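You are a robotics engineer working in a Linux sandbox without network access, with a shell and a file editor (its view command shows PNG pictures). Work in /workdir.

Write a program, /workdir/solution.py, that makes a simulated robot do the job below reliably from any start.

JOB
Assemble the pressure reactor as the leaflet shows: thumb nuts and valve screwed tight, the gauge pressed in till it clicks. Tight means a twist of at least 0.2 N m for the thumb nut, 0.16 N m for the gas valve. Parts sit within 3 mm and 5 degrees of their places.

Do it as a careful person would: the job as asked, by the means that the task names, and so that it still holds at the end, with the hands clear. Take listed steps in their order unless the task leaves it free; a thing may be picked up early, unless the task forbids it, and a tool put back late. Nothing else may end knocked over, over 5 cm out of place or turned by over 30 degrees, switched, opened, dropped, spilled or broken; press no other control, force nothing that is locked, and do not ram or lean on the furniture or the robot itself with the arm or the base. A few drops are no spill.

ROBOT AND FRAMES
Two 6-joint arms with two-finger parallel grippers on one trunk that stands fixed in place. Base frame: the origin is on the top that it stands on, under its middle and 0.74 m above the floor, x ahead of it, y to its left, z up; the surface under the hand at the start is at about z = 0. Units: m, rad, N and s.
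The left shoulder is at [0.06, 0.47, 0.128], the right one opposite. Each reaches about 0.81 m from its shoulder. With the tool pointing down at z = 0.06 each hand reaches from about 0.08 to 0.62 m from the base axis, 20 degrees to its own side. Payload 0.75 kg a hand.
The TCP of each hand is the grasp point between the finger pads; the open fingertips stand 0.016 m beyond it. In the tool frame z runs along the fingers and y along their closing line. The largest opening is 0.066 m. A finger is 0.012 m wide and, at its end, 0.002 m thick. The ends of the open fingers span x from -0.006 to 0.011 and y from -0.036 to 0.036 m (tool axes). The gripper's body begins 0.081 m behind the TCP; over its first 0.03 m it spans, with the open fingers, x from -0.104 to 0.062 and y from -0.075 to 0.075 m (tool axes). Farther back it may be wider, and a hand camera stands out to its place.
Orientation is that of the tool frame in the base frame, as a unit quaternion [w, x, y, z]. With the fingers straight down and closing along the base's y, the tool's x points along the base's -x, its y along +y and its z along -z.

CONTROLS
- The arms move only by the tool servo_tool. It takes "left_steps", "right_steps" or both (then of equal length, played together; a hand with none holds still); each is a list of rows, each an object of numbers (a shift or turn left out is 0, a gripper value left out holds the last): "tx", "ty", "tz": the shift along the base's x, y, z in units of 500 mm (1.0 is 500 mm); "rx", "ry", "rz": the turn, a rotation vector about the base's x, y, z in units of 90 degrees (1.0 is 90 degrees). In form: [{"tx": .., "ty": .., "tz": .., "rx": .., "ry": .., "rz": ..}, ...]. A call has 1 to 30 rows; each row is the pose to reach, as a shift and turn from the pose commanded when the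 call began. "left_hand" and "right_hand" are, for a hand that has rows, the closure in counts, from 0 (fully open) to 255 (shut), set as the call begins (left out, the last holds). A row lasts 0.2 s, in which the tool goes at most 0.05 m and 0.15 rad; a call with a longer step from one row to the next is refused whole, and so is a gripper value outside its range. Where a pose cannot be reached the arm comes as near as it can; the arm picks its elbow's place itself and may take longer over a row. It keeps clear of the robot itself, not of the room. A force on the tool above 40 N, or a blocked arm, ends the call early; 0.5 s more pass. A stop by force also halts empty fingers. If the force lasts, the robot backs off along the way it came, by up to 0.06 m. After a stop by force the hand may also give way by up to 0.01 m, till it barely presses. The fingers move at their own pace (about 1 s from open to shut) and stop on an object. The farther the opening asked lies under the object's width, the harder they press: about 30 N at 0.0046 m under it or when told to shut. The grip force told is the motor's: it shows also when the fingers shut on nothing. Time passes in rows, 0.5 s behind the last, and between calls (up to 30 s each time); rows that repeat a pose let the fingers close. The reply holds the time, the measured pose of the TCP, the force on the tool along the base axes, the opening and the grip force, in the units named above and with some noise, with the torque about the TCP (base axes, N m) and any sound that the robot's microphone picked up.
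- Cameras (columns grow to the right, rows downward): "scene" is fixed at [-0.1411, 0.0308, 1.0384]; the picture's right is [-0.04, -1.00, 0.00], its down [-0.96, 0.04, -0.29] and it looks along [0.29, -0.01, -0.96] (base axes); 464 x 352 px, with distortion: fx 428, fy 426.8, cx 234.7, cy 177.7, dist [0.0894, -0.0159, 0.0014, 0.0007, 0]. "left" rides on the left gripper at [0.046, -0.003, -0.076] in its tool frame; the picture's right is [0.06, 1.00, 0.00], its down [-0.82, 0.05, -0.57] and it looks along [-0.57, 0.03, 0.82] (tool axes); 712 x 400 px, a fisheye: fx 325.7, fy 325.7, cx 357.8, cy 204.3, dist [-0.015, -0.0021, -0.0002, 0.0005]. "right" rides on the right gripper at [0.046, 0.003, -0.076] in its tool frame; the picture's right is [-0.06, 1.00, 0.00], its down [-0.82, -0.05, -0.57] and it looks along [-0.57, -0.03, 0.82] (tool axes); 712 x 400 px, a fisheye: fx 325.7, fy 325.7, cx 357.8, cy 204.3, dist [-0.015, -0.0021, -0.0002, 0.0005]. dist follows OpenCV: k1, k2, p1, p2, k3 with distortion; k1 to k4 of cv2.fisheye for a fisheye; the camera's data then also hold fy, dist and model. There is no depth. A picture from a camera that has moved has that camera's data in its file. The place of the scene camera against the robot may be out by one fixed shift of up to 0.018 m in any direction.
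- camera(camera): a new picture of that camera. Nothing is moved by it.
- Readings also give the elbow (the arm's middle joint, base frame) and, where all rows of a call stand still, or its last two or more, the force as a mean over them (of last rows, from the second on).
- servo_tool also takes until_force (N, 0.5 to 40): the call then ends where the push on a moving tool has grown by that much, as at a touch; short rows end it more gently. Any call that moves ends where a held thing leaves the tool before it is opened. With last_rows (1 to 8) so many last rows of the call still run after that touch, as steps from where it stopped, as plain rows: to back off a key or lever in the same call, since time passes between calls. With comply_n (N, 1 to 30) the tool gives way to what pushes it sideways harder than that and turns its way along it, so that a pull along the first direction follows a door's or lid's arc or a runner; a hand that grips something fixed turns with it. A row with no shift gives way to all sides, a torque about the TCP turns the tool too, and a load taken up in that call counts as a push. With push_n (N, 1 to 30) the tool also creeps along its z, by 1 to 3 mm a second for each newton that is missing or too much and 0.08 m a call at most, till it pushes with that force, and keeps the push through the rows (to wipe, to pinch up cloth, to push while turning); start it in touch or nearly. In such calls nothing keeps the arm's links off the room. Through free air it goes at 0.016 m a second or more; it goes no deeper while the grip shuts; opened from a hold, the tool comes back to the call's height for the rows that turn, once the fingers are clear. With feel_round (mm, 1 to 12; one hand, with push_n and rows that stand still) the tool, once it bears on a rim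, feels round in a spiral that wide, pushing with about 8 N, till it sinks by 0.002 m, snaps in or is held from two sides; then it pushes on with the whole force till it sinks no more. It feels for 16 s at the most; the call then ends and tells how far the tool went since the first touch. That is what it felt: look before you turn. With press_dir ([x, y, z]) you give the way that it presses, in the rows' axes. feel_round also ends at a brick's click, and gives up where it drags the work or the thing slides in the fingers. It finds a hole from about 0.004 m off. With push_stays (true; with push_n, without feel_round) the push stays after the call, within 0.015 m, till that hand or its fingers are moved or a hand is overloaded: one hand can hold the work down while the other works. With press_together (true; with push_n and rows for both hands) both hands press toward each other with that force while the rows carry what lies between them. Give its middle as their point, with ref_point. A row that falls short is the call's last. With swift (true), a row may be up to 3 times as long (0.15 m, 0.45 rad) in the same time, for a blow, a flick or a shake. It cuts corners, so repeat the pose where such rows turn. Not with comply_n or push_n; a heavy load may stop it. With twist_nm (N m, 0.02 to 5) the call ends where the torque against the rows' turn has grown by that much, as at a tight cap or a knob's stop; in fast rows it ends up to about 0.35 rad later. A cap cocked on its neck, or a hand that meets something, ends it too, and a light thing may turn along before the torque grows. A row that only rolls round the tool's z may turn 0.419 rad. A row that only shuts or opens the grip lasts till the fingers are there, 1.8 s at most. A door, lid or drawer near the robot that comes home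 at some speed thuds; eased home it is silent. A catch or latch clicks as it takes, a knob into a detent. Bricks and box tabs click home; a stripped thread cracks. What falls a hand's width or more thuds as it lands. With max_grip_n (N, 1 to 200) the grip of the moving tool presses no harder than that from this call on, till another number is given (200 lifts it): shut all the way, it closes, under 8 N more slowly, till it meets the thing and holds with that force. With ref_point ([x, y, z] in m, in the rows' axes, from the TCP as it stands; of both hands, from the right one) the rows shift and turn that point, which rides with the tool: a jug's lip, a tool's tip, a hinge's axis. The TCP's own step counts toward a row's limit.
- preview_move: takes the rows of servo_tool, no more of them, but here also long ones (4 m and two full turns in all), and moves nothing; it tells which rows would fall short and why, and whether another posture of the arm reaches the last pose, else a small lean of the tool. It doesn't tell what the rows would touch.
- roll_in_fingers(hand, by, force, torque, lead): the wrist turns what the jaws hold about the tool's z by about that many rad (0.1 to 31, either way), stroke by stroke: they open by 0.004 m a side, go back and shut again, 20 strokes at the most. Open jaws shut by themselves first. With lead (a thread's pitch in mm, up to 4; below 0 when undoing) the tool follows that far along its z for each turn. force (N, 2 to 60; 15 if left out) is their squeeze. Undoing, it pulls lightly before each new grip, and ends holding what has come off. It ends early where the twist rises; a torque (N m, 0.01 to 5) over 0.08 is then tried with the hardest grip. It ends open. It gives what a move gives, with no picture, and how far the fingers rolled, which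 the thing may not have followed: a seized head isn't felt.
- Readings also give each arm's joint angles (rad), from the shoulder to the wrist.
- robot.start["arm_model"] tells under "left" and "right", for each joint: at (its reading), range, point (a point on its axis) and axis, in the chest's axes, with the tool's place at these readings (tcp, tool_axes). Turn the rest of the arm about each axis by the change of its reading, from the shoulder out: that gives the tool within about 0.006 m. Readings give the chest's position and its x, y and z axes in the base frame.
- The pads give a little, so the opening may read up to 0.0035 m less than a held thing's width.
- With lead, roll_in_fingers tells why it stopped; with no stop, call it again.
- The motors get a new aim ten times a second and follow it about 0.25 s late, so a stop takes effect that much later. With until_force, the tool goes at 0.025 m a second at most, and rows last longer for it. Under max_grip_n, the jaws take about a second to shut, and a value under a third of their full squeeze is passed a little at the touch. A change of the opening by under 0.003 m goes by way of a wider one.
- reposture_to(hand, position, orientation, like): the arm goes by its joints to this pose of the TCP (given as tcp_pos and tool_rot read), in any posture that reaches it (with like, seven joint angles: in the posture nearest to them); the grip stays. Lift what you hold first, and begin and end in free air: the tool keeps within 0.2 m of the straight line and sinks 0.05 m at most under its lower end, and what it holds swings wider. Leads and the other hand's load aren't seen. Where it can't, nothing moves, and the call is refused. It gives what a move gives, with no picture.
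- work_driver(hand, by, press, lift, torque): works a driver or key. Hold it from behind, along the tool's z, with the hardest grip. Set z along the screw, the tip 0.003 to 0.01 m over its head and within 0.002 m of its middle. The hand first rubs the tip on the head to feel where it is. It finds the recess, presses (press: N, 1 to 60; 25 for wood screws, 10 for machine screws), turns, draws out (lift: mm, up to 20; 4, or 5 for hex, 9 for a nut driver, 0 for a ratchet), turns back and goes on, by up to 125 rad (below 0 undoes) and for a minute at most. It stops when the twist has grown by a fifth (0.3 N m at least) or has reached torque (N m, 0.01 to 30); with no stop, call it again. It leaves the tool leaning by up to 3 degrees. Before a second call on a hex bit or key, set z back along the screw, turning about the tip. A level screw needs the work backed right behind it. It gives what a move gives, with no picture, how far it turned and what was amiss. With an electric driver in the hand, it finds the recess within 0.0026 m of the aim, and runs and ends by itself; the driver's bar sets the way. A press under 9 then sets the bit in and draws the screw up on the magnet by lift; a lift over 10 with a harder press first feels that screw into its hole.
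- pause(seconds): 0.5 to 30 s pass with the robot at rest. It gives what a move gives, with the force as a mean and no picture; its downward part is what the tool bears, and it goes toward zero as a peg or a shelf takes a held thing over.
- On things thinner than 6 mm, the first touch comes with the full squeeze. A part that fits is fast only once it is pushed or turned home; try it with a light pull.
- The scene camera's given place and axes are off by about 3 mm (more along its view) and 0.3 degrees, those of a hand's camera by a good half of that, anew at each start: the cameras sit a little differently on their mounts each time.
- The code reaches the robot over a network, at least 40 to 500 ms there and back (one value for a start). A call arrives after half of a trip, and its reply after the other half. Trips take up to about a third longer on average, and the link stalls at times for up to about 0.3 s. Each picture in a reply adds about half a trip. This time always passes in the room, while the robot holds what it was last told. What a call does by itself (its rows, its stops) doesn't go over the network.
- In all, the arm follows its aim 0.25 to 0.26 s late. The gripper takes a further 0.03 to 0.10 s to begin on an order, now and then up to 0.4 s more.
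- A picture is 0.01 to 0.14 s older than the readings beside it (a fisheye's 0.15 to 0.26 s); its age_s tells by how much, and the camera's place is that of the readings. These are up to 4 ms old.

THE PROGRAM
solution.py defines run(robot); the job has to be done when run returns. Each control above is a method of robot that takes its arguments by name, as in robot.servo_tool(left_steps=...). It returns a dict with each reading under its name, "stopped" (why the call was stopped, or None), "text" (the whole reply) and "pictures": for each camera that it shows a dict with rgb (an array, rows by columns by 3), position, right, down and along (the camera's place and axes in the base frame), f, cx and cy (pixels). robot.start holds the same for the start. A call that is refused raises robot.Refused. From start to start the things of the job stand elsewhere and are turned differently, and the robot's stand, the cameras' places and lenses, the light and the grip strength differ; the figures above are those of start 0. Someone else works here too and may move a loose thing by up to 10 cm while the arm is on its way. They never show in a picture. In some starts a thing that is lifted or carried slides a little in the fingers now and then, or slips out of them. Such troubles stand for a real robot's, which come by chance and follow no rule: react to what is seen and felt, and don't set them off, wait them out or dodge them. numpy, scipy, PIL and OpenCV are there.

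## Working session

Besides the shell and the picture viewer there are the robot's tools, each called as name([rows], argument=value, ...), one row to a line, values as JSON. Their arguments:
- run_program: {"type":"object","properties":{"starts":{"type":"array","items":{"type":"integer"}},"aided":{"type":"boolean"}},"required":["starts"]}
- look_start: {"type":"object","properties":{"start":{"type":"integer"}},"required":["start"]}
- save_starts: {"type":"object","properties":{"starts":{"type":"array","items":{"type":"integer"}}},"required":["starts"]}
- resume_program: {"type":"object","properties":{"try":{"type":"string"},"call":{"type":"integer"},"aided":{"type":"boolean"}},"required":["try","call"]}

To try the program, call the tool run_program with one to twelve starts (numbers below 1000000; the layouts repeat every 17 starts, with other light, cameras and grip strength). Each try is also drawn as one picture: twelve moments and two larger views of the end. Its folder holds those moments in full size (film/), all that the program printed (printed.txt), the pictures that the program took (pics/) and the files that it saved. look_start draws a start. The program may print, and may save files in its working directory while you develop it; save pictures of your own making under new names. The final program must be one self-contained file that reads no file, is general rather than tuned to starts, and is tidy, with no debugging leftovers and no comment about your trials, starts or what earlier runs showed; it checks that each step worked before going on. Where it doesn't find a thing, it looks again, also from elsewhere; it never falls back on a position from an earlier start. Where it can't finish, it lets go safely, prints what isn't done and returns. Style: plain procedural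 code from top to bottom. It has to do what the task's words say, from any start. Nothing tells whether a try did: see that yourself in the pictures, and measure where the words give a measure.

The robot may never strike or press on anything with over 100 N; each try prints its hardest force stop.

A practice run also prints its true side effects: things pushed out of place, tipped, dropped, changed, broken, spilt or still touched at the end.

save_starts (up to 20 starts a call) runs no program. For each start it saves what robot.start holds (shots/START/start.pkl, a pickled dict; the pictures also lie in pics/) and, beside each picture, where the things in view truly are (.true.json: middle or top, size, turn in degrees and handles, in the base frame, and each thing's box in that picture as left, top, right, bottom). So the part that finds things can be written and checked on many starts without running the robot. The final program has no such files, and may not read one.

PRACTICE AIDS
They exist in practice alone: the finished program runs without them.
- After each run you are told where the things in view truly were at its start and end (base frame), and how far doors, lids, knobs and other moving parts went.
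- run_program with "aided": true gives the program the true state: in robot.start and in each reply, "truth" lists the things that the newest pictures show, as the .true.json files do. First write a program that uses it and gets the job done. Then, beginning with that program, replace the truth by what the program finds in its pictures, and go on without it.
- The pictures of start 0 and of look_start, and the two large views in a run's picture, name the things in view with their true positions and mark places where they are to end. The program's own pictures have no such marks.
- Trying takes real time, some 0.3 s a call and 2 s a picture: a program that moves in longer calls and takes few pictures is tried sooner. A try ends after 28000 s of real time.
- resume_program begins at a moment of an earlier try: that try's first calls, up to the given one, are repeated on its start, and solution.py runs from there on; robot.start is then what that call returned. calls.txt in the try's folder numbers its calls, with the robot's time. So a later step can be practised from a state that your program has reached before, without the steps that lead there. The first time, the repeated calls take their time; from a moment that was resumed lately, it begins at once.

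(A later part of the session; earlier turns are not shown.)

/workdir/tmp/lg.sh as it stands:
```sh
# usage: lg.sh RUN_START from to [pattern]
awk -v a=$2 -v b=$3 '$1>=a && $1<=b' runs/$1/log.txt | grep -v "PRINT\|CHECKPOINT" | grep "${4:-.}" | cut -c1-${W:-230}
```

```bash
cd /workdir && cat src/k_handle.py
```

```text
# ---------------------------------------------------------------- picking and placing

SEATED, BARE_REACTOR = {}, SHAPES["reactor"]


def all_but(*things):
    return [other for other in THINGS.values() if not any(other is thing for thing in things)]


def on_seat(name):
    """Whether a part was last on the upright line on which it belongs."""
    return name in THINGS and norm((THINGS[name]["pose"] - seat_of(name))[:2, 3]) < 12 * MM


def confirm(thing, views):
    """Corrects a resting thing's pose by new pictures; a setback if they don't show it there."""
    trial = body(thing["kind"], thing["pose"], resting_doubt(thing["pose"], 4 * MM))
    fit_widely(trial, views, [4, 3, 2.5, 2, 1.5, 1.2, 1.2, 1.2], all_but(thing))
    if trial["match"] < 0.42:
        thing["lost"] = True
        raise Setback(f"the {thing['kind']} isn't where it was")
    thing["pose"] = trial["pose"]


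def grip(h, width):
    """Shuts the fingers; tells whether they hold something that wide."""
    set_fingers(h, 0)
    return -5 * MM < OPENING[h] - width < 4 * MM


def back_off(h, far=0.045):
    """Draws the hand back along its fingers, or as much of that as the arm can."""
    for share in (1, 0.6, 0.3):
        T = tool(h) @ shift(0, 0, -share * far)
        if not np.isnan(reading(h, T)).any():
            return glide(h, T, touching=True)
    return False


def let_go(h):
    if HELD[h]:
        HELD[h].pop("grasp")
    HELD[h], LOAD[h] = None, 0.0
    set_fingers(h, OPENING[h] + PLAY + 2 * MM)
    back_off(h)


def pick(name, grasp):
    """Looks at a part, takes it with a grasp and lifts it."""
    thing, h = THINGS[name], str(grasp["hand"])
    TRIED[name].append(thing["pose"] @ grasp["tool"])
    make_way(h)
    before = grasp["tool"] @ shift(0, 0, -0.045)
    coming = dict(pose=thing["pose"] @ before @ MOUNT[h])
    views = look_at(h, points_of(thing), solids_of(all_but(thing)), (0.16, 0.2, 0.25), (35, 50, 65), [coming])
    if views:
        confirm(thing, views)
    travel(h, reading(h, thing["pose"] @ before), **jaws(h, grasp["opening"]))
    confirm(thing, views + [photograph(h)])
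    settle(h, thing["pose"] @ before, 2 * MM, 4 * MM)
    T = thing["pose"] @ grasp["tool"]
    settle(h, T, 1 * MM, 1 * MM)
    if norm(np.array(STATE["reply"][h + "_contact_force"])) > 12:
        ease_off(h)
    if (np.abs((inverse(tool(h)) @ T)[:3, 3]) > np.array([4.5, 3.5, 5.5]) * MM).any() or not grip(h, grasp["width"]):
        set_fingers(h, grasp["opening"])
        back_off(h)
        thing["lost"] = True
        raise Setback(f"the fingers missed the {name}")
    offset = (inverse(tool(h)) @ T)[:3, 3] * [1, 0, 1]
    thing.update(grasp=shift(offset) @ inverse(grasp["tool"]), width=OPENING[h], name=name, origin=thing["pose"])
    HELD[h], LOAD[h] = thing, grasp["load"]
    glide(h, shift(0.05 * Z) @ tool(h), touching=True)
    check_hold(h)


def check_hold(h):
    if OPENING[h] < HELD[h]["width"] - 6 * MM:
        raise Setback(f"the {HELD[h]['kind']} slipped out")


def holding(h, T):
    """The tool's pose at which the thing in the hand has a pose."""
    return T @ inverse(HELD[h]["grasp"])


def put_down(h, goal):
    """Sets the thing in the hand on the bench."""
    thing = HELD[h]
    make_way(h)
    travel(h, reading(h, holding(h, shift(0.04 * Z) @ goal)))
    check_hold(h)
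    thing["doubt"] = [0.02] * 3 + [2 * MM] * 3
    fit([thing], [photograph(h)], [3, 2, 1.5, 1.2], all_but(thing))
    thing["grasp"] = inverse(tool(h)) @ thing["pose"]
    settle(h, holding(h, shift(6 * MM * Z) @ goal), 2 * MM, 3 * MM)
    glide(h, holding(h, shift(-2.5 * MM * Z) @ goal), 3 * MM, touching=True)
    thing["lost"] = True
    let_go(h)


def dislodge(name):
    """Moves a part that can't be grasped where it lies out into the open."""
    h, T, press, way = plan_shove(name)
    make_way(h)
    travel(h, reading(h, T @ shift(0, 0, -0.045)), **jaws(h, 2 * MM))
    THINGS[name]["lost"] = True
    settle(h, T)
    if glide(h, shift(-press * Z) @ T, 3 * MM, touching=True):
        glide(h, shift(way - press * Z) @ T, 5 * MM, touching=True)
    back_off(h)


def set_seated(name, T):
    """Makes a part, at a pose relative to its seat, one with the reactor's shape; None takes it off again."""
    THINGS.pop(name, None)
    if T is None:
        THINGS[name] = body(kind_of(name), seat_of(name) @ SEATED.pop(name))
    else:
        SEATED[name] = T
    SHAPES["reactor"] = joined(BARE_REACTOR, *[placed(SHAPES[kind_of(part)], SEATS[part] @ place) for part, place in SEATED.items()])


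def side_views(h, name, count):
    """Pictures that the other hand takes of a part's seat, from the side; with a count of 0, one from where it is."""
    helper, views = OTHER[h], []
    line = apply(seat_of(name), np.outer(HEIGHTS[kind_of(name)][0] + np.arange(-8, 26, 4) * MM, Z))
    for shunned in (tool(h)[:3, 1], unit(np.cross(tool(h)[:3, 1], Z)))[:count]:
        taken = [*views, dict(pose=shift(line[0] + shunned))]
        views += look_at(helper, line, surroundings(helper, [THINGS.get(name)]), (0.17, 0.21, 0.26), (6, 16, 28), taken)
    return [dict(view, doubt=[0.007] * 3 + [3 * MM] * 3, drift=forward(h, bent(h, view["q"][h])) @ inverse(tool(h)))
            for view in views or [photograph(helper)]]


def fit_reactor(views):
    """Finds the reactor's pose as the arm that took the last picture has it, and the other camera's places."""
    reactor = THINGS["reactor"]
    reactor.update(pose=STATE["reactor"], doubt=[0.006, 0.006, 0.012] + [3 * MM] * 3)
    fit_widely(reactor, views, [5, 4, 3, 2.5, 2, 1.5], all_but(reactor))
    if reactor["match"] < 0.35 or norm(difference(reactor["pose"], STATE["reactor"])[3:]) > 16 * MM:
        reactor["pose"] = STATE["reactor"]
        raise Setback("the reactor doesn't show well enough")


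def measure(h, name, count):
    """Finds how the part in the hand and the reactor lie to each other."""
    reactor, part = THINGS["reactor"], HELD[h]
    views = side_views(h, name, count) + [photograph(h)]
    check_hold(h)
    fit_reactor(views)
    part["doubt"] = [0.07 if count else 0.012] * 3 + [3 * MM] * 3
    sunk = np.vstack([AROUND, np.outer([-12, -18], Z) * MM])
    fit_widely(part, [dict(view, doubt=None) for view in views], [5, 4, 3, 2.5, 2, 2], all_but(part), sunk[:9 if count else 1])
    fit([reactor, part], views, [2, 1.5, 1.2, 1.2], all_but(reactor, part))
    if part["match"] < 0.35:
        raise Setback(f"the {name} doesn't sit well in the fingers")
    part["grasp"] = inverse(tool(h)) @ part["pose"]


def height_of(thing):
    return (inverse(THINGS["reactor"]["pose"]) @ thing["pose"])[2, 3]


def bring(h, name):
    """Carries the part in the hand over its seat. Gives the heading that it is to have there."""
    part, (goals, rise) = HELD[h], goals_of(name)
    over, others = reading(h, holding(h, shift(rise * Z) @ goals)), surroundings(without=[part])
    tight = ease(shift(3 * MM * Z) @ goals, as_held(h), others, rise - 3 * MM, 4 * MM) - 2
    scores = np.maximum(ease(goals, as_held(h), others, rise, PLAY), tight)[:, 0] - 0.03 * norm(np.nan_to_num(over) - JOINTS[h])
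    if name == "valve":
        scores -= 0.4 * np.abs(wrap(yaw(ANY_HEADING) + 82 * DEG))
    best = np.argmax(scores)
    if not np.isfinite(scores[best]):
        raise Setback(f"the {name} can't be put in as it is held")
    travel(h, over[best])
    check_hold(h)
    return HEADINGS.get(name, ANY_HEADING)[best]


def lower(h, line, height, patience=7 * MM):
    """Lowers the part in the hand along a line in short steps, to a height or till it has stood fast for a while."""
    part, stalled = HELD[h], 0
    for _ in range(30):
        before = height_of(part)
        if before < height + 0.7 * MM or stalled > patience or STATE["clicked"]:
            return
        nudge(h, holding(h, line @ shift((before - 5 * MM) * Z)), part["grasp"][:3, 3], 2 * MM)
        check_hold(h)
        if before < HEIGHTS[part["kind"]][0] + 4 * MM:
            stalled = max(0, stalled + 2 * MM - 1.2 * (before - height_of(part)))


def lead_in(h, line):
    """Lowers the part in the hand onto its seat, and presses the gauge till it clicks. Tells whether it got there."""
    part = HELD[h]
    touch, release, _ = HEIGHTS[part["kind"]]
    STATE["clicked"] = False
    lower(h, line, touch - 5 * MM)
    if height_of(part) > touch - 3.5 * MM:
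        return False
    if part["kind"] == "gauge":
        lower(h, line, release - 8 * MM, 22 * MM)
        if STATE["clicked"]:
            return True
        glide(h, shift(8 * MM * Z) @ tool(h), 4 * MM, touching=True)
        STATE["clicked"] = height_of(part) < release + 3 * MM
        return STATE["clicked"]
    if height_of(part) > release + 10 * MM:
        glide(h, shift((release + 4 * MM - height_of(part)) * Z) @ tool(h), 4 * MM, touching=True)
    lower(h, line, release, 5 * MM)
    return height_of(part) < release + 3 * MM


def lift_off(h):
    """Lifts the part in the hand straight up, clear of its seat."""
    rise = HEIGHTS[HELD[h]["kind"]][0] + 10 * MM - height_of(HELD[h])
    glide(h, shift(max(rise, 0) * Z) @ tool(h), 4 * MM, touching=True)


def insert(h, name):
    """Leads the part in the hand onto its seat with light touches, looking between them."""
    part, touch = HELD[h], HEIGHTS[kind_of(name)][0]
    heading = bring(h, name)

    def hover(height):
        settle(h, holding(h, seat_of(name) @ heading @ shift(height * Z)), 1.5 * MM, 2.5 * MM, part["grasp"][:3, 3])

    hover(touch + 16 * MM)
    measure(h, name, 2)
    for tries in range(10):
        hover(touch + 7 * MM)
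        measure(h, name, 2 * (tries % 4 == 3))
        if lead_in(h, seat_of(name) @ shift(turn(2, 2.4 * tries)[:3, 0] * 0.6 * MM * np.sqrt(max(tries - 1, 0))) @ heading):
            return ease_off(h)
        lift_off(h)
    raise Setback(f"the {name} didn't go in")


def inspect(h, name, height, count):
    """Looks at a part that should be on its seat at a height. Gives its pose relative to the seat, or None."""
    heading = turn(2, yaw(inverse(seat_of(name)) @ THINGS[name]["pose"]))
    views = side_views(h, name, count) + [photograph(h)]
    set_seated(name, shift(height * Z) @ heading)
    try:
        fit_reactor(views)
    finally:
        set_seated(name, None)
    part, heights = THINGS[name], [height, *set(HEIGHTS[kind_of(name)]) - {height}]
    trials = [body(part["kind"], seat_of(name) @ shift(z * Z) @ heading, [0.04, 0.04, 0.1] + [2 * MM] * 3) for z in heights]
    for trial in trials:
        fit([trial], [dict(view, doubt=None) for view in views], [3, 2.5, 2, 1.5, 1.2, 1.2], all_but(part))
    best = max(trials, key=lambda trial: trial["match"] + 0.05 * (trial is trials[0]))
    part.update(lost=best["match"] < (0.5 if count else 0.6), pose=best["pose"])
    return None if part["lost"] else inverse(seat_of(name)) @ best["pose"]


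def sits_right(h, name, top):
    """Looks, if need be from more sides, whether a part sits on its seat and no higher than top. If so, notes it."""
    end, crown = HEIGHTS[kind_of(name)][2], -lowest(placed(SHAPES[kind_of(name)], DOWN)) * Z
    aside, lean = (np.inf, 15) if top > end else (3 * MM, 15 if name == "liner" else 5)
    for count in (0, 2):
        T = inspect(h, name, top, count)
        if T is not None:
            foot = apply(T, crown[None])[0] - crown
            if end - 2.5 * MM < foot[2] < top + 2.5 * MM and norm(foot[:2]) < aside and tilt(T) < lean * DEG:
                set_seated(name, shift(np.clip(foot[2], end, top) * Z) @ turn(2, yaw(T)))
                return True
    return False


def fetch(name):
    """Gets a part into a hand that can put it on the reactor, by way of the bench if need be. Gives that hand."""
    for _ in range(5):
        if THINGS.get(name, dict(lost=True)).get("lost"):
            search(name)
        grasp, stopover = plan(name)
        if grasp is None:
            dislodge(name)
            continue
        pick(name, grasp)
        if stopover is None:
            return str(grasp["hand"])
        put_down(str(grasp["hand"]), stopover)
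    raise Setback(f"the {name} couldn't be turned the right way")


def put_on(name):
    """Puts a part on the reactor, lets go and checks that it sits there."""
    _, release, end = HEIGHTS[kind_of(name)]
    top = release if kind_of(name) in THREADS else end
    h = next((h for h in HANDS if HELD[h]), None)
    if not h and on_seat(name) and (name != "gauge" or STATE["clicked"]) and sits_right(STATE["hand"], name, top):
        return
    h = STATE["hand"] = h or fetch(name)
    insert(h, name)
    let_go(h)
    if not sits_right(h, name, top):
        raise Setback(f"the {name} doesn't sit right")
```

```bash
cd /workdir && cat src/h_look.py src/d_fit.py
```

```text
# ---------------------------------------------------------------- taking pictures

# Where the left hand stands for the survey (x, y, z), and its camera's heading and slope; the right one mirrors it.
SURVEY = [(0.20, 0.21, 0.21, 100, 100), (0.16, 0.10, 0.24, 65, 50), (0.29, 0.33, 0.25, 45, 100), (0.30, 0.07, 0.23, 5, 80),
          (0.14, 0.15, 0.24, -30, 50), (0.16, 0.35, 0.22, -25, 55), (0.32, 0.36, 0.24, -70, 60), (0.27, 0.35, 0.22, -105, 50),
          (0.36, 0.26, 0.24, -150, 60), (0.34, 0.09, 0.23, -185, 95)]


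def place_of(picture):
    """The camera's pose as the robot reads it."""
    u, _, v = np.linalg.svd(np.c_[picture["right"], picture["down"], picture["along"]])
    return pose(u @ v, picture["position"])


def align(view):
    """Sets a view's joints and pose from the camera's place at the moment of the picture."""
    h = view["hand"]
    view["q"][h] = joints_for(h, view["q"][h], view["read"] @ inverse(MOUNT[h]))
    view["pose"] = camera_pose(h, view["q"][h])
    return view


def photograph(h):
    picture = STATE["robot"].camera(camera=h)["pictures"][h]
    LENS[h] = dict({key: picture[key] for key in ("f", "fy", "cx", "cy", "dist")}, size=picture["rgb"].shape[1::-1])
    view = dict(hand=h, rgb=np.ascontiguousarray(picture["rgb"]), read=place_of(picture), q=dict(JOINTS), opening=dict(OPENING))
    return align(view) if h in MOUNT else view


def sweep(h, stray=0):
    """Pictures of one hand's side of the bench; with stray, from places a little off the usual ones."""
    side, views = -SIGN[h], []
    make_way(h)
    for x, y, z, heading, slope in SURVEY + stray * RANDOM.uniform(-1, 1, np.shape(SURVEY)) * [0.03, 0.03, 0, 30, 10]:
        try:
            travel(h, reading(h, poised([x, side * y, z], side * heading * DEG, slope * DEG)), **jaws(h, 4 * MM))
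        except Setback:
            continue
        views.append(photograph(h))
    return views


def survey():
    """Looks over the whole bench with both hands, and learns the arms' errors and the light from the pictures."""
    FURNITURE["unseen"] = block((120, 700), (-700, 700), (0, 160), BLACK, edges=False)
    views, again = [], bool(MOUNT)
    for h in HANDS:
        own = sweep(h, again)
        if len(own) < len(SURVEY) / 2:
            raise Setback(f"the {h} hand couldn't look round")
        mounts = np.array([inverse(forward(h, view["q"][h])) @ view["read"] for view in own])
        MOUNT[h] = pose(Rotation.from_matrix(mounts[:, :3, :3]).mean().as_matrix(), mounts[:, :3, 3].mean(0))
        views += map(align, own)
    del FURNITURE["unseen"]
    calibrate(views)
    balance(views)
    return views


def viewpoint(h, points, solids, distances, slopes, taken):
    """The posture from which a camera best sees points, unlike the views already taken; None if there is none."""
    centre = points.mean(0)
    far, heading, slope = grid(distances, np.arange(0, 360, 15) * DEG, np.array(slopes) * DEG)
    T = poised(np.zeros(3), heading, slope)
    gaze = T[:, :3, :3] @ turn(1, -24 * DEG)[:3, 2]
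    eyes = centre - far[:, None] * gaze
    T[:, :3, 3] = eyes - T[:, :3, :3] @ MOUNT[h][:3, 3]
    q = reading(h, T)
    merit = -2 * far - 0.04 * norm(np.nan_to_num(q) - JOINTS[h])
    for view in taken:
        merit -= 0.9 * (gaze @ unit(centre - view["pose"][:3, 3])) ** 4
    free = np.flatnonzero(room(h, q, carried(h), surroundings(h)) > 0.024)
    for k in free:
        merit[k] += (cast(solids, eyes[k], unit(points - eyes[k]))[0] > norm(points - eyes[k]) - 5 * MM).mean()
    return next((q[k] for k in free[np.argsort(-merit[free])][:5] if route(h, q[k]) is not None), None)


def look_at(h, points, solids, distances, slopes, taken=()):
    """A picture of points past the solids, as a list that is empty where the arm has no place to stand."""
    if OPENING[h] < 0.06:
        set_fingers(h, 0.066)
    goal = viewpoint(h, points, solids, distances, slopes, taken)
    if goal is None:
        return []
    travel(h, goal)
    return [photograph(h)]


def points_of(thing):
    return apply(thing["pose"], inner_points(thing["kind"])[::3])


# ---------------------------------------------------------------- fitting shapes to pictures

BENCH_COLOUR = np.array([112, 124, 128])
GAIN = {h: np.ones(3) for h in HANDS}
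AROUND = 6 * MM * np.vstack([np.zeros(3), -np.eye(3), np.eye(3)])


def balance(views):
    """Sets each camera's gains so that the bench looks the same in all light."""
    grid = np.stack(np.meshgrid(np.arange(0.06, 0.36, 0.01), np.arange(-0.4, 0.4, 0.01), [0.0]), -1).reshape(-1, 3)
    for h in HANDS:
        colours = np.vstack([sample(view["rgb"], pixels[seen]) for view in views if view["hand"] == h
                             for pixels, seen in [sight(view, grid, robot_in(view))]])
        GAIN[h] = (BENCH_COLOUR / np.median(colours, 0)).astype(np.float32)


def sight(view, points, solids):
    """Where points lie in the picture, and whether they show there."""
    eye = view["pose"][:3, 3]
    pixels = project(view["hand"], view["pose"], points)
    seen = in_frame(view["hand"], pixels)
    seen[seen] = cast(solids, eye, unit(points[seen] - eye))[0] > norm(points[seen] - eye) - 0.4 * MM
    return pixels, seen


def ramp(value, low, high):
    return np.clip((value - low) / (high - low), 0, 1)


def balanced(h, rgb):
    """A camera's colours in neutral light; overexposed ones stay white."""
    return rgb * (GAIN[h] + ramp(rgb.min(-1, keepdims=True), 200, 235) * (GAIN[h].mean() - GAIN[h]))


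def likeness(rgb):
    """How well balanced pixel colours pass for each of the materials."""
    r, g, b = np.moveaxis(np.log(rgb + 6), -1, 0)
    red = ramp(r - g, 0.3, 0.5) * ramp(r - b, 0.25, 0.5) * ramp(g - b - 0.8 * (r - g), 0.1, -0.2)
    brass = ramp(g - b, 0.15, 0.4) * ramp(r - g, -0.15, -0.03) * (1 - red)
    green = ramp(g - r, 0.25, 0.45) * ramp(g - b, 0.12, 0.35)
    blue = ramp(b - r, 0.25, 0.45) * (1 - green)
    plain = 1 - np.maximum(np.maximum(red, brass), green)
    black = ramp(g, 4.5, 4.1) * plain * (1 - blue)
    white = ramp(b - r, 0.12, 0.075) * ramp(g, 4.0, 4.5) * plain
    return np.stack([plain * (1 - 0.7 * black), 0.3 + 0.7 * plain, white, black, brass, red, green, blue], -1)


def contour(view, shape, scene, spacing=0.011):
    """The edge points of a shape that show in a picture, with the materials on their two sides."""
    h, camera = view["hand"], view["pose"]
    points, tangents = outline(shape, camera[:3, 3], spacing)
    pixels, seen = sight(view, points, scene)
    points, pixels = points[seen], pixels[seen]
    along = unit(project(h, camera, points + 1e-5 * tangents[seen]) - pixels)
    beside = pixels[:, None] + np.array([[-1.5], [1.5]]) * (along[:, None, ::-1] * [-1, 1])
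    met = cast(scene, camera[:3, 3], rays(h, beside).reshape(-1, 3) @ camera[:3, :3].T)[1].reshape(-1, 2)
    sides = np.append(scene["colour"], BENCH)[met]
    keep = (sides != BLACK).any(1)
    return points[keep], tangents[seen][keep], sides[keep], np.where(met[:, 0] == met[:, 1], 0.4, 1)[keep]


def seek_edges(view, points, tangents, sides, blur):
    """For each contour point: its normal in the picture, the pixels to the best edge along it, and how good that is."""
    h, camera = view["hand"], view["pose"]
    pixels = project(h, camera, points)
    along = unit(project(h, camera, points + 1e-5 * tangents) - pixels)
    normal = along[:, ::-1] * [-1, 1]
    step = 0.5 if blur < 2 else 1.0
    k, reach = int(1 / step), np.ceil(2.2 * blur) + 2
    s = np.arange(-reach, reach + 0.1, step)
    strips = pixels[:, None, None] + s[:, None, None] * normal[:, None, None] + [[-1], [1]] * along[:, None, None]
    rgb = balanced(h, sample(view["rgb"], strips).mean(2))
    level = np.sqrt(rgb + 8)
    slope = norm(level[:, 3 * k:-k] - level[:, k:-3 * k])
    like, n = likeness(rgb), np.arange(len(points))
    before, after = like[n, :, sides[:, 0]], like[n, :, sides[:, 1]]
    change = (before[:, :-4 * k] - before[:, 4 * k:]) + (after[:, 4 * k:] - after[:, :-4 * k])
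    fitting = (0.3 + 0.7 * before[:, :-4 * k] * after[:, 4 * k:]) * np.clip(1 + 0.5 * change, 0.3, 1.3)
    peak = (slope[:, 1:-1] >= slope[:, 2:]) & (slope[:, 1:-1] > slope[:, :-2])
    s = s[2 * k + 1:-2 * k - 1]
    merit = peak * (slope ** 2 / (slope ** 2 + 0.5) * fitting)[:, 1:-1] * np.exp(-0.5 * (s / blur) ** 2)
    best = merit.argmax(1)
    a, b, c = (slope[n, best + d] for d in range(3))
    return normal, s[best] + step * np.clip(0.5 * (a - c) / (a - 2 * b + c - 1e-9), -0.5, 0.5), np.minimum(merit[n, best], 1)


def body(kind, T, doubt=None):
    """A thing at a pose; doubt (turns, then shifts, along base axes) frees it for fitting."""
    return dict(kind=kind, pose=T, doubt=doubt)


def solids_of(things):
    return joined(*[placed(SHAPES[thing["kind"]], thing["pose"]) for thing in things])


def middle(thing):
    return (thing["pose"] @ SHAPES[thing["kind"]]["pose"][0])[:3, 3]


def nudged(T, x, centre):
    return shift(centre) @ twist(x) @ shift(-centre) @ T


def pose_in(view, thing):
    """Where a thing was when a picture was taken: what a hand holds drifts with it."""
    return view["drift"] @ thing["pose"] if "drift" in view and "grasp" in thing else thing["pose"]


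def fit(things, views, blurs, others=()):
    """Moves the things, and the cameras that are in doubt, till the contours lie on the pictures' edges."""
    items = [*things, *views]
    prior = np.concatenate([np.array(item.get("doubt") or [1e-7] * 6) ** -2 for item in items])
    moved = np.zeros(len(prior))
    for turn_number, blur in enumerate(blurs):
        centres = [middle(thing) for thing in things] + [view["pose"][:3, 3] for view in views]
        if turn_number % 2 == 0:
            scene, contours = solids_of(others), []
            for v, view in enumerate(views):
                seen = [body(thing["kind"], pose_in(view, thing)) for thing in things]
                solids = joined(solids_of(seen), scene, robot_in(view))
                for t, thing in enumerate(seen):
                    points, tangents, sides, weight = contour(view, solids_of([thing]), solids)
                    if len(points):
                        contours.append((t, v, apply(inverse(thing["pose"]), points), tangents @ thing["pose"][:3, :3], sides, weight))
        H, g, score = np.diag(prior), -prior * moved, np.zeros((len(things), len(views), 2))
        for t, v, points, tangents, sides, weight in contours:
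            T, view, c = pose_in(views[v], things[t]), views[v], len(things) + v
            points = apply(T, points)
            reach = blur * max(1, 0.22 / norm(points.mean(0) - centres[c]))
            normal, offset, merit = seek_edges(view, points, tangents @ T[:3, :3].T, sides, reach)
            pixels = project(view["hand"], view["pose"], points[:, None] + 1e-6 * np.eye(4, 3, -1))
            rate = ((pixels[:, 1:] - pixels[:, :1]) * normal[:, None]).sum(-1) * 1e6
            J = np.c_[np.cross(points - centres[t], rate), rate, np.cross(rate, points - centres[c]), -rate]
            where = np.r_[6 * t:6 * t + 6, 6 * c:6 * c + 6]
            weighted = J.T * (merit * weight / (0.5 + 0.25 * reach) ** 2)
            H[np.ix_(where, where)] += weighted @ J
            g[where] += weighted @ offset
            score[t, v] = merit @ weight, weight.sum()
        x = np.linalg.solve(H, g)
        moved += x
        for item, step, centre in zip(items, x.reshape(-1, 6), centres):
            if item.get("kind") in ROUND_KINDS:
                step[:3] -= item["pose"][:3, 2] * (item["pose"][:3, 2] @ step[:3])
            item["pose"] = nudged(item["pose"], step, centre)
    spread = np.sqrt(np.diag(np.linalg.inv(H))).reshape(-1, 6)
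    for thing, tally, error in zip(things, score, spread):
        thing.update(match=tally[:, 0].sum() / (tally[:, 1].sum() + 3), shown=tally[:, 1].sum(), error=error, tally=tally)


def fit_widely(thing, views, blurs, others, offsets=AROUND):
    """Fits a thing; while it matches poorly also from shifted guesses, of which a clearly better one is kept."""
    best, cameras = None, views
    for offset in offsets:
        trial = dict(thing, pose=shift(offset) @ thing["pose"])
        moved = [dict(view, pose=shift(offset * bool(view.get("doubt"))) @ view["pose"]) for view in views]
        fit([trial], moved, blurs, others)
        if best is None or trial["match"] > best["match"] + 0.04:
            best, cameras = trial, moved
        if best["match"] > 0.63:
            break
    for item, fitted in zip([thing, *views], [best, *cameras]):
        item.update(fitted)
```

```bash
cd /workdir && ls -la runs/045_start164 | head -20; cat tmp/t27.py; grep -h "MEASURE gauge" runs/04[2-5]*/log.txt | awk '{print $NF}' | sort -n | tr '\n' ' '; grep -n "PLAN gauge" runs/04[2-5]*/log.txt
```

```text
total 5348
drwxr-xr-x   2 agent agent    4096 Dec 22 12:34 .
drwxr-xr-x 136 agent agent    4096 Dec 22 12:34 ..
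-rw-r--r--   1 agent agent   35986 Jan  1  1970 calls.txt
-rw-r--r--   1 agent agent  407898 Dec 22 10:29 ck.pkl
-rw-r--r--   1 agent agent 1483933 Jan  1  1970 film.png
-rw-r--r--   1 agent agent 2069643 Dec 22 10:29 fits.pkl
-rw-r--r--   1 agent agent  144522 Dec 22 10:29 log.txt
-rw-r--r--   1 agent agent 1208743 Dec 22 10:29 mov.pkl
-rw-r--r--   1 agent agent       0 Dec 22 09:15 printed.txt
-rw-r--r--   1 agent agent  101245 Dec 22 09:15 solution.py
import sys; sys.path.insert(0,'/workdir')
from dev import *
run=sys.argv[1]; V=runviews(run); F=loadall(run+'/fits.pkl'); ims=[]
for k in map(int,sys.argv[2:]):
    f=F[k]; views=setup_fit(f,V); S=solids_of(f['t1']); c=middle(f['t1'][-1])
    if f['t1'][-1]['kind']=='reactor': c=f['t1'][-1]['pose'][:3,3]+[0,0,.1]
    for v,T in zip(views,f['v1']): ims.append(crop(v,c,.09,S,420,cam=T))
show(ims,3)
0.1 0.2 0.3 0.3 0.3 0.4 0.4 0.4 0.4 0.4 0.5 0.5 0.5 0.6 0.6 0.6 0.7 0.7 0.7 0.8 0.8 0.8 0.8 0.9 0.9 0.9 1.1 1.1 1.1 1.1 1.1 1.3 1.3 1.3 1.3 1.4 1.4 1.4 1.4 1.6 1.9 2.1 2.2 2.3 2.4 2.5 2.5 2.6 2.6 2.8 2.8 3.0 3.2 3.2 4.1 4.6 5.0 5.4 9.1 runs/042_start160/log.txt:923:963 t1795 c194 PLAN gauge right w 21.6 open 37.6 slant 12 at [ 105.3 -255.8   50.4] relay None
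runs/042_start161/log.txt:772:800 t1421 c184 PLAN gauge right w 21.6 open 37.6 slant 24 at [ 214.3 -302.8   50.1] relay None
runs/042_start163/log.txt:772:765 t1300 c181 PLAN gauge right w 21.6 open 37.6 slant 12 at [ 325.8 -365.8   48.3] relay None
runs/042_start165/log.txt:828:825 t1411 c199 PLAN gauge left w 49.6 open 58.6 slant 64 at [306.9 133.8  17.4] relay (array([139.2,  17.3,   3.2]), 65)
runs/042_start165/log.txt:846:846 t1459 c212 PLAN gauge left w 49.6 open 65.6 slant 90 at [308.5 133.9  17.3] relay (array([428.3, 307.1,  10.5]), 90)
runs/042_start165/log.txt:867:873 t1519 c219 PLAN gauge left w 49.6 open 65.6 slant 58 at [380.5 319.8   9.6] relay None
runs/042_start166/log.txt:843:876 t1690 c185 PLAN gauge right w 49.6 open 65.6 slant 35 at [ 448.8 -134.3   52.3] relay None
runs/042_start167/log.txt:814:841 t1516 c196 PLAN gauge right w 49.6 open 65.6 slant 130 at [   6.5 -330.6   21.8] relay (array([ 123.3, -125. ,    9.5]), 90)
runs/042_start167/log.txt:835:866 t1578 c206 PLAN gauge right w 49.6 open 58.6 slant 64 at [  81.7 -101.4   11. ] relay None
runs/042_start168/log.txt:770:845 t1632 c184 PLAN gauge left w 49.6 open 58.6 slant 55 at [255.1  84.   10.9] relay (array([412.9, 340. ,   0.5]), 15)
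runs/042_start168/log.txt:792:876 t1712 c190 PLAN gauge left w 49.6 open 65.6 slant 44 at [372.2 336.2  10.4] relay None
runs/042_start169/log.txt:802:818 t1738 c189 PLAN gauge right w 49.6 open 65.6 slant 54 at [  47.4 -247.    10.7] relay None
runs/042_start170/log.txt:786:750 t1359 c183 PLAN gauge right w 21.6 open 37.6 slant 36 at [ 174.1 -352.5   22.5] relay None
runs/042_start170/log.txt:798:761 t1385 c192 PLAN gauge right w 49.6 open 65.6 slant 54 at [ 179.  -352.2   10.6] relay None
runs/042_start172/log.txt:793:789 t1390 c194 PLAN gauge left w 49.6 open 65.6 slant 31 at [252.8   9.4  48.7] relay None
runs/042_start176/log.txt:837:868 t1565 c216 PLAN gauge right w 21.6 open 37.6 slant 12 at [  61.5 -208.4   50.7] relay None
runs/044_start177/log.txt:770:780 t1404 c193 PLAN gauge right w 21.6 open 37.6 slant 12 at [ 104.8 -256.7   50.9] relay None
runs/044_start178/log.txt:789:813 t1497 c212 PLAN gauge right w 21.6 open 37.6 slant 24 at [ 213.1 -302.8   50.4] relay None
runs/044_start179/log.txt:871:886 t1614 c235 PLAN gauge right w 21.6 open 37.6 slant 24 at [ 233.7 -315.1   50.4] relay None
runs/044_start180/log.txt:854:851 t1618 c206 PLAN gauge right w 21.6 open 37.6 slant 12 at [ 327.  -365.7   47.8] relay None
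runs/044_start181/log.txt:1133:1267 t2296 c215 PLAN gauge right w 49.6 open 65.6 slant 23 at [ 77.4 -42.5  49.4] relay None
runs/044_start183/log.txt:1194:1324 t2329 c231 PLAN gauge right w 49.6 open 65.6 slant 35 at [ 449.2 -133.8   49.7] relay None
runs/044_start188/log.txt:937:903 t1950 c246 PLAN gauge right w 21.6 open 37.6 slant 24 at [ 198.4 -281.5   49.5] relay None
runs/044_start190/log.txt:810:806 t1626 c209 PLAN gauge right w 21.6 open 37.6 slant 12 at [ 381.  -252.    50.6] relay None
runs/044_start191/log.txt:743:752 t1387 c197 PLAN gauge left w 21.6 open 37.6 slant 12 at [159.4  82.4  48. ] relay None
runs/044_start192/log.txt:817:870 t1607 c223 PLAN gauge right w 49.6 open 65.6 slant 16 at [ 249.3 -186.6   61.2] relay None
runs/045_start164/log.txt:893:925 t1438 c186 PLAN gauge left w 49.6 open 65.6 slant 18 at [ 76.7 -43.   51. ] relay None
runs/045_start164/log.txt:1039:1073 t1774 c285 PLAN gauge left w 21.6 open 37.6 slant 72 at [130.9 -74.7  24.5] relay None
runs/045_start164/log.txt:1361:1524 t2884 c496 PLAN gauge left w 49.6 open 65.6 slant 50 at [98.5 58.1 12.3] relay None
runs/045_start181/log.txt:870:840 t1720 c200 PLAN gauge left w 49.6 open 65.6 slant 18 at [ 77.6 -42.6  49.4] relay None
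runs/045_start182/log.txt:893:932 t1512 c201 PLAN gauge left w 49.6 open 58.6 slant 73 at [307.9 134.8  17.5] relay (array([132. ,   8. ,   2.6]), 65)
runs/045_start182/log.txt:915:960 t1578 c211 PLAN gauge right w 49.6 open 65.6 slant 60 at [100.   40.5  23.1] relay None
runs/045_start183/log.txt:866:891 t1718 c195 PLAN gauge right w 49.6 open 65.6 slant 35 at [ 449.5 -133.9   49.6] relay None
```

```bash
cd /workdir && sh tmp/lg.sh 045_start164 1096 1160 | cut -c1-200 | grep -v "reactor m0.[0-9]* n[0-9]* d[^g]*$" | head -70; grep -h -B3 "MEASURE gauge" runs/04[2-5]*/log.txt | grep -v "\] reactor.*e\[[^g]*$" | grep -v "^--" | cut -c1-190 | grep "\] gauge" | awk '{$1="";$2="";$3="";print}' | head -70
```

```text
1096 t1844 c287   travel right [158.   36.3 254.1] [-1.8 -1.1  3.5]
1098 t1844 c288   fit#225 [179, 180, 181] gauge m0.56 n447 d[1.7 1.4 1.8] r[-4.6  3.2  2.6] e[0.1 0.1 0.1]
1098 t1844 c289   fit#226 [179, 180, 181] gauge m0.45 n539 d[6.1 0.7 1.8] r[-4.9  3.7 -4.3] e[0.1 0.1 0.1]
1098 t1844 c289   fit#227 [179, 180, 181] gauge m0.55 n451 d[1.7 7.4 1.7] r[-12.9   2.9   3. ] e[0.1 0.1 0.1]
1098 t1844 c289   fit#228 [179, 180, 181] gauge m0.33 n440 d[ 1.5 -0.3  4.6] r[-1.1  4.5  1.3] e[0.1 0.1 0.1]
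1098 t1844 c289   fit#229 [179, 180, 181] gauge m0.56 n441 d[-4.3  1.4  1.9] r[-4.5  2.5  2.7] e[0.1 0.1 0.1]
1098 t1844 c290   fit#230 [179, 180, 181] gauge m0.57 n433 d[ 1.7 -4.6  1.9] r[12.   3.3  2.2] e[0.1 0.1 0.1]
1098 t1844 c290   fit#231 [179, 180, 181] gauge m0.56 n441 d[ 1.7  1.4 -4.2] r[-4.7  3.2  2.7] e[0.1 0.1 0.1]
1098 t1844 c290   fit#232 [179, 180, 181] gauge m0.26 n406 d[1.9 1.9 2.7] r[-1.9  2.3  3. ] e[0.1 0.2 0.1]
1098 t1844 c291   fit#233 [179, 180, 181] gauge m0.23 n385 d[ 0.9 -1.   0.3] r[2.7 0.8 1.2] e[0.1 0.2 0.1]
1098 t1844 c291   fit#234 [179, 180, 181] reactor m0.75 n793 d[-2.  -1.4 -1.9] r[-0.  -0.  -0.2] e[0.8 1.  0.1] gauge m0.58 n431 d[-1.2 -1.4 -1.2] r[-0.2 -2.3 -2. ] e[0.1 0.2 0.1]
1098 t1844 c291 MEASURE gauge seat [ -1.   -3.6 220.3] tilt 4.1
1102 t1850 c291   settle left 4 [ 0.5  0.8 -0.7] [-1.3  0.1  0.5] seat [  0.5   0.8 215.3] tilt 1.3 [-2.6, 2.7, -2.1]
1104 t1850 c292   fit#236 [182, 183] gauge m0.57 n287 d[0.7 0.2 0.4] r[-0.7  1.4  0.6] e[0.2 0.1 0.1]
1104 t1850 c292   fit#237 [182, 183] reactor m0.73 n397 d[-3.4  1.3 -0. ] r[-0.  -0.1 -0. ] e[1.1 1.1 0.2] gauge m0.56 n280 d[-0.3  0.9  0.1] r[-0.2 -1.1 -0.6] e[0.1 0.2 0.1]
1104 t1850 c292 MEASURE gauge seat [  1.5  -0.5 214.7] tilt 2.5
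1105 t1852 c292     nudge seat [  1.5  -0.1 214.8] tilt 1.4 [-2.7, 2.6, -2.5] TRUE gauge [0.234, 0.046, 0.278] yaw 89.0 tilt 165 z [0.235, 0.321]
1106 t1853 c292     nudge seat [  1.7  -0.2 212.8] tilt 1.1 [-1.6, 2.3, -1.9] TRUE gauge [0.234, 0.045, 0.276] yaw 89.0 tilt 165 z [0.233, 0.319]
1107 t1854 c292     nudge seat [  1.2  -0.6 210.9] tilt 0.5 [-1.8, 1.4, -1.7] TRUE gauge [0.234, 0.044, 0.274] yaw 90.0 tilt 166 z [0.232, 0.317]
1108 t1855 c292     nudge seat [  0.5  -0.2 207.8] tilt 0.1 [-0.2, 1.5, -1.2] TRUE gauge [0.233, 0.044, 0.271] yaw 89.0 tilt 167 z [0.229, 0.314]
1109 t1856 c292     nudge seat [  0.5  -0.6 206.3] tilt 0.2 [-1.4, 1.1, 0.4] TRUE gauge [0.233, 0.043, 0.27] yaw 89.0 tilt 167 z [0.227, 0.312]
1110 t1856 c292     nudge seat [ -0.   -1.3 206.1] tilt 0.2 [1.7, -0.7, 0.6] TRUE gauge [0.233, 0.042, 0.269] yaw 90.0 tilt 167 z [0.227, 0.312]
1111 t1857 c292     nudge seat [ -0.5  -1.2 204.5] tilt 0.3 [1.2, -1.2, 0.5] TRUE gauge [0.232, 0.043, 0.268] yaw 90.0 tilt 167 z [0.226, 0.31]
1112 t1858 c292     nudge seat [ -0.6  -0.2 202.1] tilt 0.5 [1.0, -0.6, 1.3] TRUE gauge [0.232, 0.043, 0.266] yaw 90.0 tilt 167 z [0.223, 0.308]
1113 t1859 c292     nudge seat [ -0.3   0.  201.3] tilt 0.5 [1.4, -0.3, 1.0] TRUE gauge [0.232, 0.044, 0.265] yaw 90.0 tilt 167 z [0.222, 0.307]
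1114 t1859 c292     nudge seat [ -1.7   0.4 199.9] tilt 0.7 [-0.9, 0.4, 0.4] TRUE gauge [0.232, 0.044, 0.263] yaw 90.0 tilt 167 z [0.221, 0.306]
1115 t1860 c292     nudge seat [ -0.3   1.  196.4] tilt 1.3 [-0.1, 1.5, -1.3] TRUE gauge [0.233, 0.044, 0.26] yaw 90.0 tilt 168 z [0.218, 0.302]
1116 t1861 c292     nudge seat [  0.4  -0.5 196.1] tilt 0.9 [0.7, 0.8, 1.4] TRUE gauge [0.233, 0.043, 0.26] yaw 90.0 tilt 167 z [0.217, 0.302]
1117 t1862 c292     nudge seat [  0.5  -0.1 194.6] tilt 0.7 [1.5, -1.5, 0.5] TRUE gauge [0.233, 0.043, 0.258] yaw 90.0 tilt 167 z [0.216, 0.3]
1118 t1862 c292     nudge seat [  1.4   0.1 192.5] tilt 0.4 [0.6, -1.2, 0.6] TRUE gauge [0.234, 0.044, 0.256] yaw 90.0 tilt 167 z [0.214, 0.298]
1119 t1863 c292     nudge seat [ -0.3   1.1 189.5] tilt 0.9 [-0.3, 1.9, -1.2] TRUE gauge [0.232, 0.044, 0.253] yaw 90.0 tilt 167 z [0.211, 0.295]
1120 t1864 c292   glide left [ 0.9 -0.3 -4.2] seat [  0.4   1.5 193.2] tilt 1.6 [-0.2, 0.6, -3.1] 21.3 
1123 t1868 c292   glide left [-1.  -1.5 -2.6]  [2.9, -3.2, 0.6] 33.3 
1125 t1868 c296   fit#245 [184, 185] gauge m0.24 n292 d[ 1.9  0.7 -0.5] r[-3.9  1.2  5. ] e[0.2 0.1 0.1]
1125 t1868 c296   fit#246 [184, 185] gauge m0.13 n317 d[ 1.   1.3 -1.3] r[-1.9  0.9  2.4] e[0.4 0.2 0.2]
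1125 t1868 c296 INSPECT gauge None TRUE gauge [0.233, 0.043, 0.247] yaw 90.0 tilt 169 z [0.205, 0.289]
1126 t1877 c296   travel right [219.3 -21.1 262.7] [ 0.   0.7 -1.1]
1128 t1882 c296   travel right [157.1  41.8 248.3] [-1.5  1.2 -0.6]
1130 t1882 c302   fit#254 [186, 187, 188] gauge m0.29 n516 d[-1.4 -0.5 -1.5] r[-3.9 -0.  -4.2] e[0.1 0.1 0.1]
1130 t1882 c302   fit#255 [186, 187, 188] gauge m0.18 n531 d[-1.4 -0.8  0.3] r[-0.9 -2.2 -2.9] e[0.1 0.1 0.1]
1130 t1882 c302 INSPECT gauge None TRUE gauge [0.233, 0.043, 0.247] yaw 90.0 tilt 169 z [0.205, 0.289]
1130 t1882 c302 SETBACK in put_on the gauge doesn't sit right
1131 t1890 c302 PUT_ON gauge
1133 t1890 c306   fit#263 [189, 190] gauge m0.24 n324 d[ 2.   0.3 -0.8] r[-3.   1.2  5.1] e[0.2 0.1 0.1]
1133 t1890 c306   fit#264 [189, 190] gauge m0.13 n313 d[ 1.5  0.2 -1.4] r[-0.5  2.2  3.1] e[0.4 0.2 0.2]
1133 t1890 c306 INSPECT gauge None TRUE gauge [0.233, 0.043, 0.247] yaw 90.0 tilt 169 z [0.205, 0.289]
1134 t1900 c307   travel right [219.9 -23.9 263.2] [ 0.7 -1.8 -0.8]
1137 t1914 c308   travel right [157.9  40.7 249.1] [-0.6  0.5  0. ]
1139 t1914 c314   fit#272 [191, 192, 193] gauge m0.28 n518 d[-1.8 -1.3 -1.2] r[-3.9 -0.5 -5.1] e[0.1 0.1 0.1]
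1139 t1914 c314   fit#273 [191, 192, 193] gauge m0.17 n530 d[-0.6 -0.3  0.4] r[-1.4 -1.3 -1.4] e[0.1 0.1 0.1]
1139 t1914 c314 INSPECT gauge None TRUE gauge [0.233, 0.043, 0.247] yaw 90.0 tilt 169 z [0.205, 0.289]
1139 t1914 c314 SEARCH gauge
1141 t1929 c315   travel right [ 171.2 -308.   267.2] [ 1.2  1.9 -2.8]
1143 t1937 c315   travel left [339.3  39.8 144.2] [-0.1  1.1  1.9]
1146 t1946 c316   travel left [157.9 116.6 142.8] [-2.5 -1.9  0.5]
1148 t1951 c316   travel left [157.3 -32.2 143.4] [ 0.8 -0.7  1.1]
1149 t1951 c323 find gauge None TRUE [([0.233, 0.043, 0.247], 169)]
1150 t1962 c324   travel left [170.3 307.7 267.5] [ 0.3 -2.3 -2.5]
1151 t1967 c324   travel right [290.8 -50.1 145.3] [ 1.9 -1.   2.8]
1154 t1976 c325   travel right [125.5  39.2 144.1] [-1.8  0.5  1.6]
1156 t1982 c325   travel right [237.7 -66.7 141.5] [ 1.4 -2.1 -1. ]
1157 t1982 c331 find gauge None TRUE [([0.233, 0.043, 0.247], 169)]
1157 t1982 c340 find gauge None TRUE [([0.233, 0.043, 0.247], 169)]
1158 t2000 c340   travel right [ 173.2 -308.5  269.2] [ 3.2  1.5 -0.8]
1159 t2007 c340   travel left [190.  192.  209.2] [ 0.8  0.7 -0.8]
   fit#195 [139, 140, 141] gauge m0.84 n368 d[-0.2 0.6 -0.1] r[ 1. -1.2 -0.1] e[0.1 0.1 0.1]
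   fit#198 [142, 143] gauge m0.84 n204 d[ 1.3 0.6 -0. ] r[ 0.2 0.1 -3. ] e[0.2 0.1 0.1]
   fit#165 [129, 130, 131] gauge m0.86 n495 d[ 0.3 0.8 -0.2] r[-0.5 2.1 0.6] e[0. 0.1 0.1]
   fit#168 [132, 133] gauge m0.86 n287 d[-0. -0.8 0.1] r[ 0.3 0. -1.2] e[0.1 0.1 0.1]
   fit#185 [126, 127, 128] gauge m0.87 n348 d[-1.1 0.6 0.1] r[-0.9 -2.4 0.5] e[0.1 0.1 0.1]
   fit#188 [129, 130] gauge m0.90 n207 d[ 0.6 0.6 -0.6] r[ 0.5 -0.7 -2. ] e[0.1 0.1 0.1]
   fit#202 [141, 142, 143] gauge m0.89 n403 d[ 0.1 -0.3 0.5] r[-2.7 -0.7 -0.2] e[0. 0.1 0.1]
   fit#205 [144, 145] gauge m0.83 n257 d[-0.5 0.2 0.2] r[ 0.9 -0.4 -0.5] e[0.1 0.1 0.1]
   fit#195 [132, 133, 134] gauge m0.90 n425 d[-0.9 -0.4 0.3] r[-0.7 1.1 -0.1] e[0. 0.1 0.1]
   fit#198 [135, 136] gauge m0.89 n245 d[ 0.2 -0.2 0.1] r[-0.6 -0.1 -0.3] e[0. 0.2 0.1]
   fit#178 [148, 149, 150] gauge m0.90 n268 d[-0.9 -0.7 -0.1] r[-0.1 -0.8 1.9] e[0.1 0.1 0.1]
   fit#181 [151, 152] gauge m0.80 n120 d[ 0.3 -0.1 0.1] r[-0.1 -0.2 -1.4] e[0.1 0.2 0.1]
   fit#169 [140, 141, 142] gauge m0.83 n382 d[-0.5 -0.8 -1.8] r[ 0.2 0.6 -0.8] e[0. 0.1 0.1]
   fit#172 [143, 144] gauge m0.82 n238 d[ 0.2 -0. -0.9] r[0.2 0.2 0.6] e[0.1 0.1 0.1]
   fit#215 [129, 130, 131] gauge m0.82 n432 d[-0.2 0.5 0.2] r[-0.8 -0.2 3.1] e[0.1 0.1 0. ]
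   fit#218 [132, 133] gauge m0.86 n299 d[-0.1 -0. -0.5] r[-0.2 1. 1.2] e[0.1 0.1 0.1]
   fit#198 [130, 131, 132] gauge m0.81 n408 d[-1.1 0.3 -0.1] r[-3.1 -1.7 3.1] e[0.1 0.1 0.1]
   fit#201 [133, 134] gauge m0.59 n310 d[ 0. -0. -0.3] r[ 0. 1.6 -0. ] e[0.2 0.1 0.1]
   fit#204 [135, 136] gauge m0.81 n313 d[-2.9 0.6 0.1] r[-5. 0.3 2.3] e[0.1 0.1 0.1]
   fit#201 [132, 133, 134] gauge m0.88 n357 d[-1.5 0. 0.1] r[-1.6 2.1 -0.3] e[0.1 0.1 0.1]
   fit#204 [135, 136] gauge m0.87 n159 d[-0.1 -0.3 -0. ] r[ 0.5 0.3 -0. ] e[0.1 0.1 0.1]
   fit#192 [145, 146, 147] gauge m0.87 n327 d[-0. 1.1 -4. ] r[-2.4 -0.6 0.6] e[0.1 0.1 0.1]
   fit#195 [148, 149] gauge m0.85 n240 d[ 0.5 0.5 -0.5] r[-0.3 -0.7 -0.5] e[0.1 0.1 0.1]
   fit#167 [126, 127, 128] gauge m0.88 n359 d[-0.4 0.6 -0. ] r[ 0.3 -0.2 0.2] e[0.1 0.1 0.1]
   fit#170 [129, 130] gauge m0.89 n202 d[ 0.8 0.6 -0.5] r[ 0.5 0. -2.4] e[0.2 0.1 0.1]
   fit#183 [132, 133, 134] gauge m0.84 n466 d[-0.6 0.3 -0.1] r[-1.9 0.1 0.2] e[0.1 0.1 0.1]
   fit#186 [135, 136] gauge m0.85 n267 d[ 0.1 -0.5 0.1] r[ 0.7 0.2 -0.8] e[0.1 0.1 0.1]
   fit#202 [149, 150, 151] gauge m0.88 n403 d[ 0.5 -0.8 0.4] r[-0. 0.2 2.2] e[0.1 0.1 0.1]
   fit#205 [152, 153] gauge m0.85 n234 d[ 0.1 -0.3 2.8] r[-0. 1.6 1.2] e[0.1 0.1 0.1]
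   fit#197 [137, 138, 139] gauge m0.85 n353 d[-1.1 2. -0.8] r[-1.2 -0.8 0.7] e[0.1 0.1 0.1]
   fit#200 [140, 141] gauge m0.88 n208 d[ 0.2 0.5 -0.4] r[ 0.4 -0.8 -1.6] e[0.2 0.1 0.1]
   fit#195 [146, 147, 148] gauge m0.85 n466 d[ 0.9 0.5 -0.3] r[-0.5 0.4 0.4] e[0.1 0.1 0.1]
   fit#198 [149, 150] gauge m0.79 n282 d[ 0. 0.5 -0.4] r[0.2 0.1 0.1] e[0.1 0.1 0.1]
   fit#236 [160, 161, 162] gauge m0.90 n438 d[-1.2 -0.3 -0.6] r[-3.5 0.4 -0.6] e[0. 0.1 0.1]
   fit#239 [163, 164] gauge m0.89 n254 d[ 0.2 -0.1 0.1] r[-0.6 -0.1 -0.9] e[0. 0.2 0.1]
   fit#259 [156, 157, 158] gauge m0.22 n411 d[1.9 1.1 0.9] r[-0.4 5.8 -2.4] e[0.1 0.2 0.1]
   fit#260 [156, 157, 158] gauge m0.91 n370 d[ 0.2 -0.6 -4.7] r[-2. 1. -0.1] e[0.1 0.1 0.1]
   fit#263 [159, 160] gauge m0.89 n287 d[ 0.4 -0.1 0.5] r[ 0.5 0. -1. ] e[0.1 0.1 0.1]
   fit#187 [136, 137, 138] gauge m0.88 n394 d[ 0.1 -0.8 0.3] r[-0.8 2.8 2.5] e[0.1 0.1 0.1]
   fit#190 [139, 140] gauge m0.89 n210 d[-0.8 0.6 1.3] r[ 0.3 -1. -0.9] e[0.2 0.1 0.1]
   fit#162 [130, 131, 132] gauge m0.86 n370 d[ 0.1 1.6 -2.9] r[ 0.8 1.1 -0.9] e[0.1 0.1 0.1]
   fit#165 [133, 134] gauge m0.83 n209 d[-0.1 -0.1 -0.2] r[-0.2 -1.3 1.3] e[0.2 0.1 0.1]
   fit#183 [137, 138, 139] gauge m0.89 n319 d[-1.4 -0.5 -0.5] r[-0.7 0.7 1.7] e[0.1 0.1 0.1]
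   fit#186 [140, 141] gauge m0.88 n146 d[-0. 0.5 0.9] r[-1.6 -0.6 0. ] e[0.1 0.1 0.1]
   fit#189 [142, 143] gauge m0.87 n144 d[ 0.3 -0.6 -1.3] r[-0.3 0.9 0. ] e[0.1 0.1 0.1]
   fit#192 [144, 145] gauge m0.88 n144 d[ 0. -0.2 0.4] r[-0.2 0.2 -0. ] e[0.1 0.1 0.1]
   fit#195 [146, 147, 148] gauge m0.87 n392 d[-0.3 -0.2 0.2] r[ 4. -0.8 -0.5] e[0.1 0.1 0.1]
   fit#178 [135, 136, 137] gauge m0.78 n311 d[-0.5 -0.5 0.7] r[-1.6 -0.2 -0.3] e[0.1 0.1 0.1]
   fit#181 [138, 139] gauge m0.70 n141 d[-1.4 1.9 0.1] r[ 5.6 3.5 -1.7] e[0.1 0.2 0.1]
   fit#184 [140, 141] gauge m0.72 n140 d[-0.3 0.9 0.3] r[ 4.5 0.8 -0.3] e[0.1 0.2 0.1]
   fit#232 [179, 180, 181] gauge m0.26 n406 d[1.9 1.9 2.7] r[-1.9 2.3 3. ] e[0.1 0.2 0.1]
   fit#233 [179, 180, 181] gauge m0.23 n385 d[ 0.9 -1. 0.3] r[2.7 0.8 1.2] e[0.1 0.2 0.1]
   fit#236 [182, 183] gauge m0.57 n287 d[0.7 0.2 0.4] r[-0.7 1.4 0.6] e[0.2 0.1 0.1]
   fit#277 [361, 362, 363] gauge m0.91 n418 d[-0.5 0.7 -0.6] r[ 0.1 -1.2 0.2] e[0. 0.1 0.1]
   fit#280 [364, 365] gauge m0.86 n275 d[-0.2 0.1 0.6] r[ 1. -0. -0.2] e[0.1 0.1 0.1]
   fit#201 [143, 144, 145] gauge m0.81 n406 d[1.2 0.3 0. ] r[ 0.5 0.1 -1. ] e[0.1 0.1 0.1]
   fit#204 [146, 147] gauge m0.74 n245 d[0.1 0.4 0.1] r[-0.3 -0.2 0.3] e[0.1 0.1 0.1]
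   fit#181 [141, 142, 143] gauge m0.91 n521 d[-0.2 -1.8 1. ] r[1.1 0.2 0.9] e[0. 0.1 0.1]
   fit#184 [144, 145] gauge m0.90 n361 d[-0.5 -1.3 1.2] r[ 0.2 -0.3 0.1] e[0. 0.1 0.1]
   fit#197 [136, 137, 138] gauge m0.91 n434 d[-0.7 -1. 0.7] r[-0.2 0.4 -0.6] e[0. 0.1 0.1]
   fit#200 [139, 140] gauge m0.87 n250 d[0.4 0.1 0.3] r[-0.5 -0.3 -0.8] e[0. 0.2 0.1]
```

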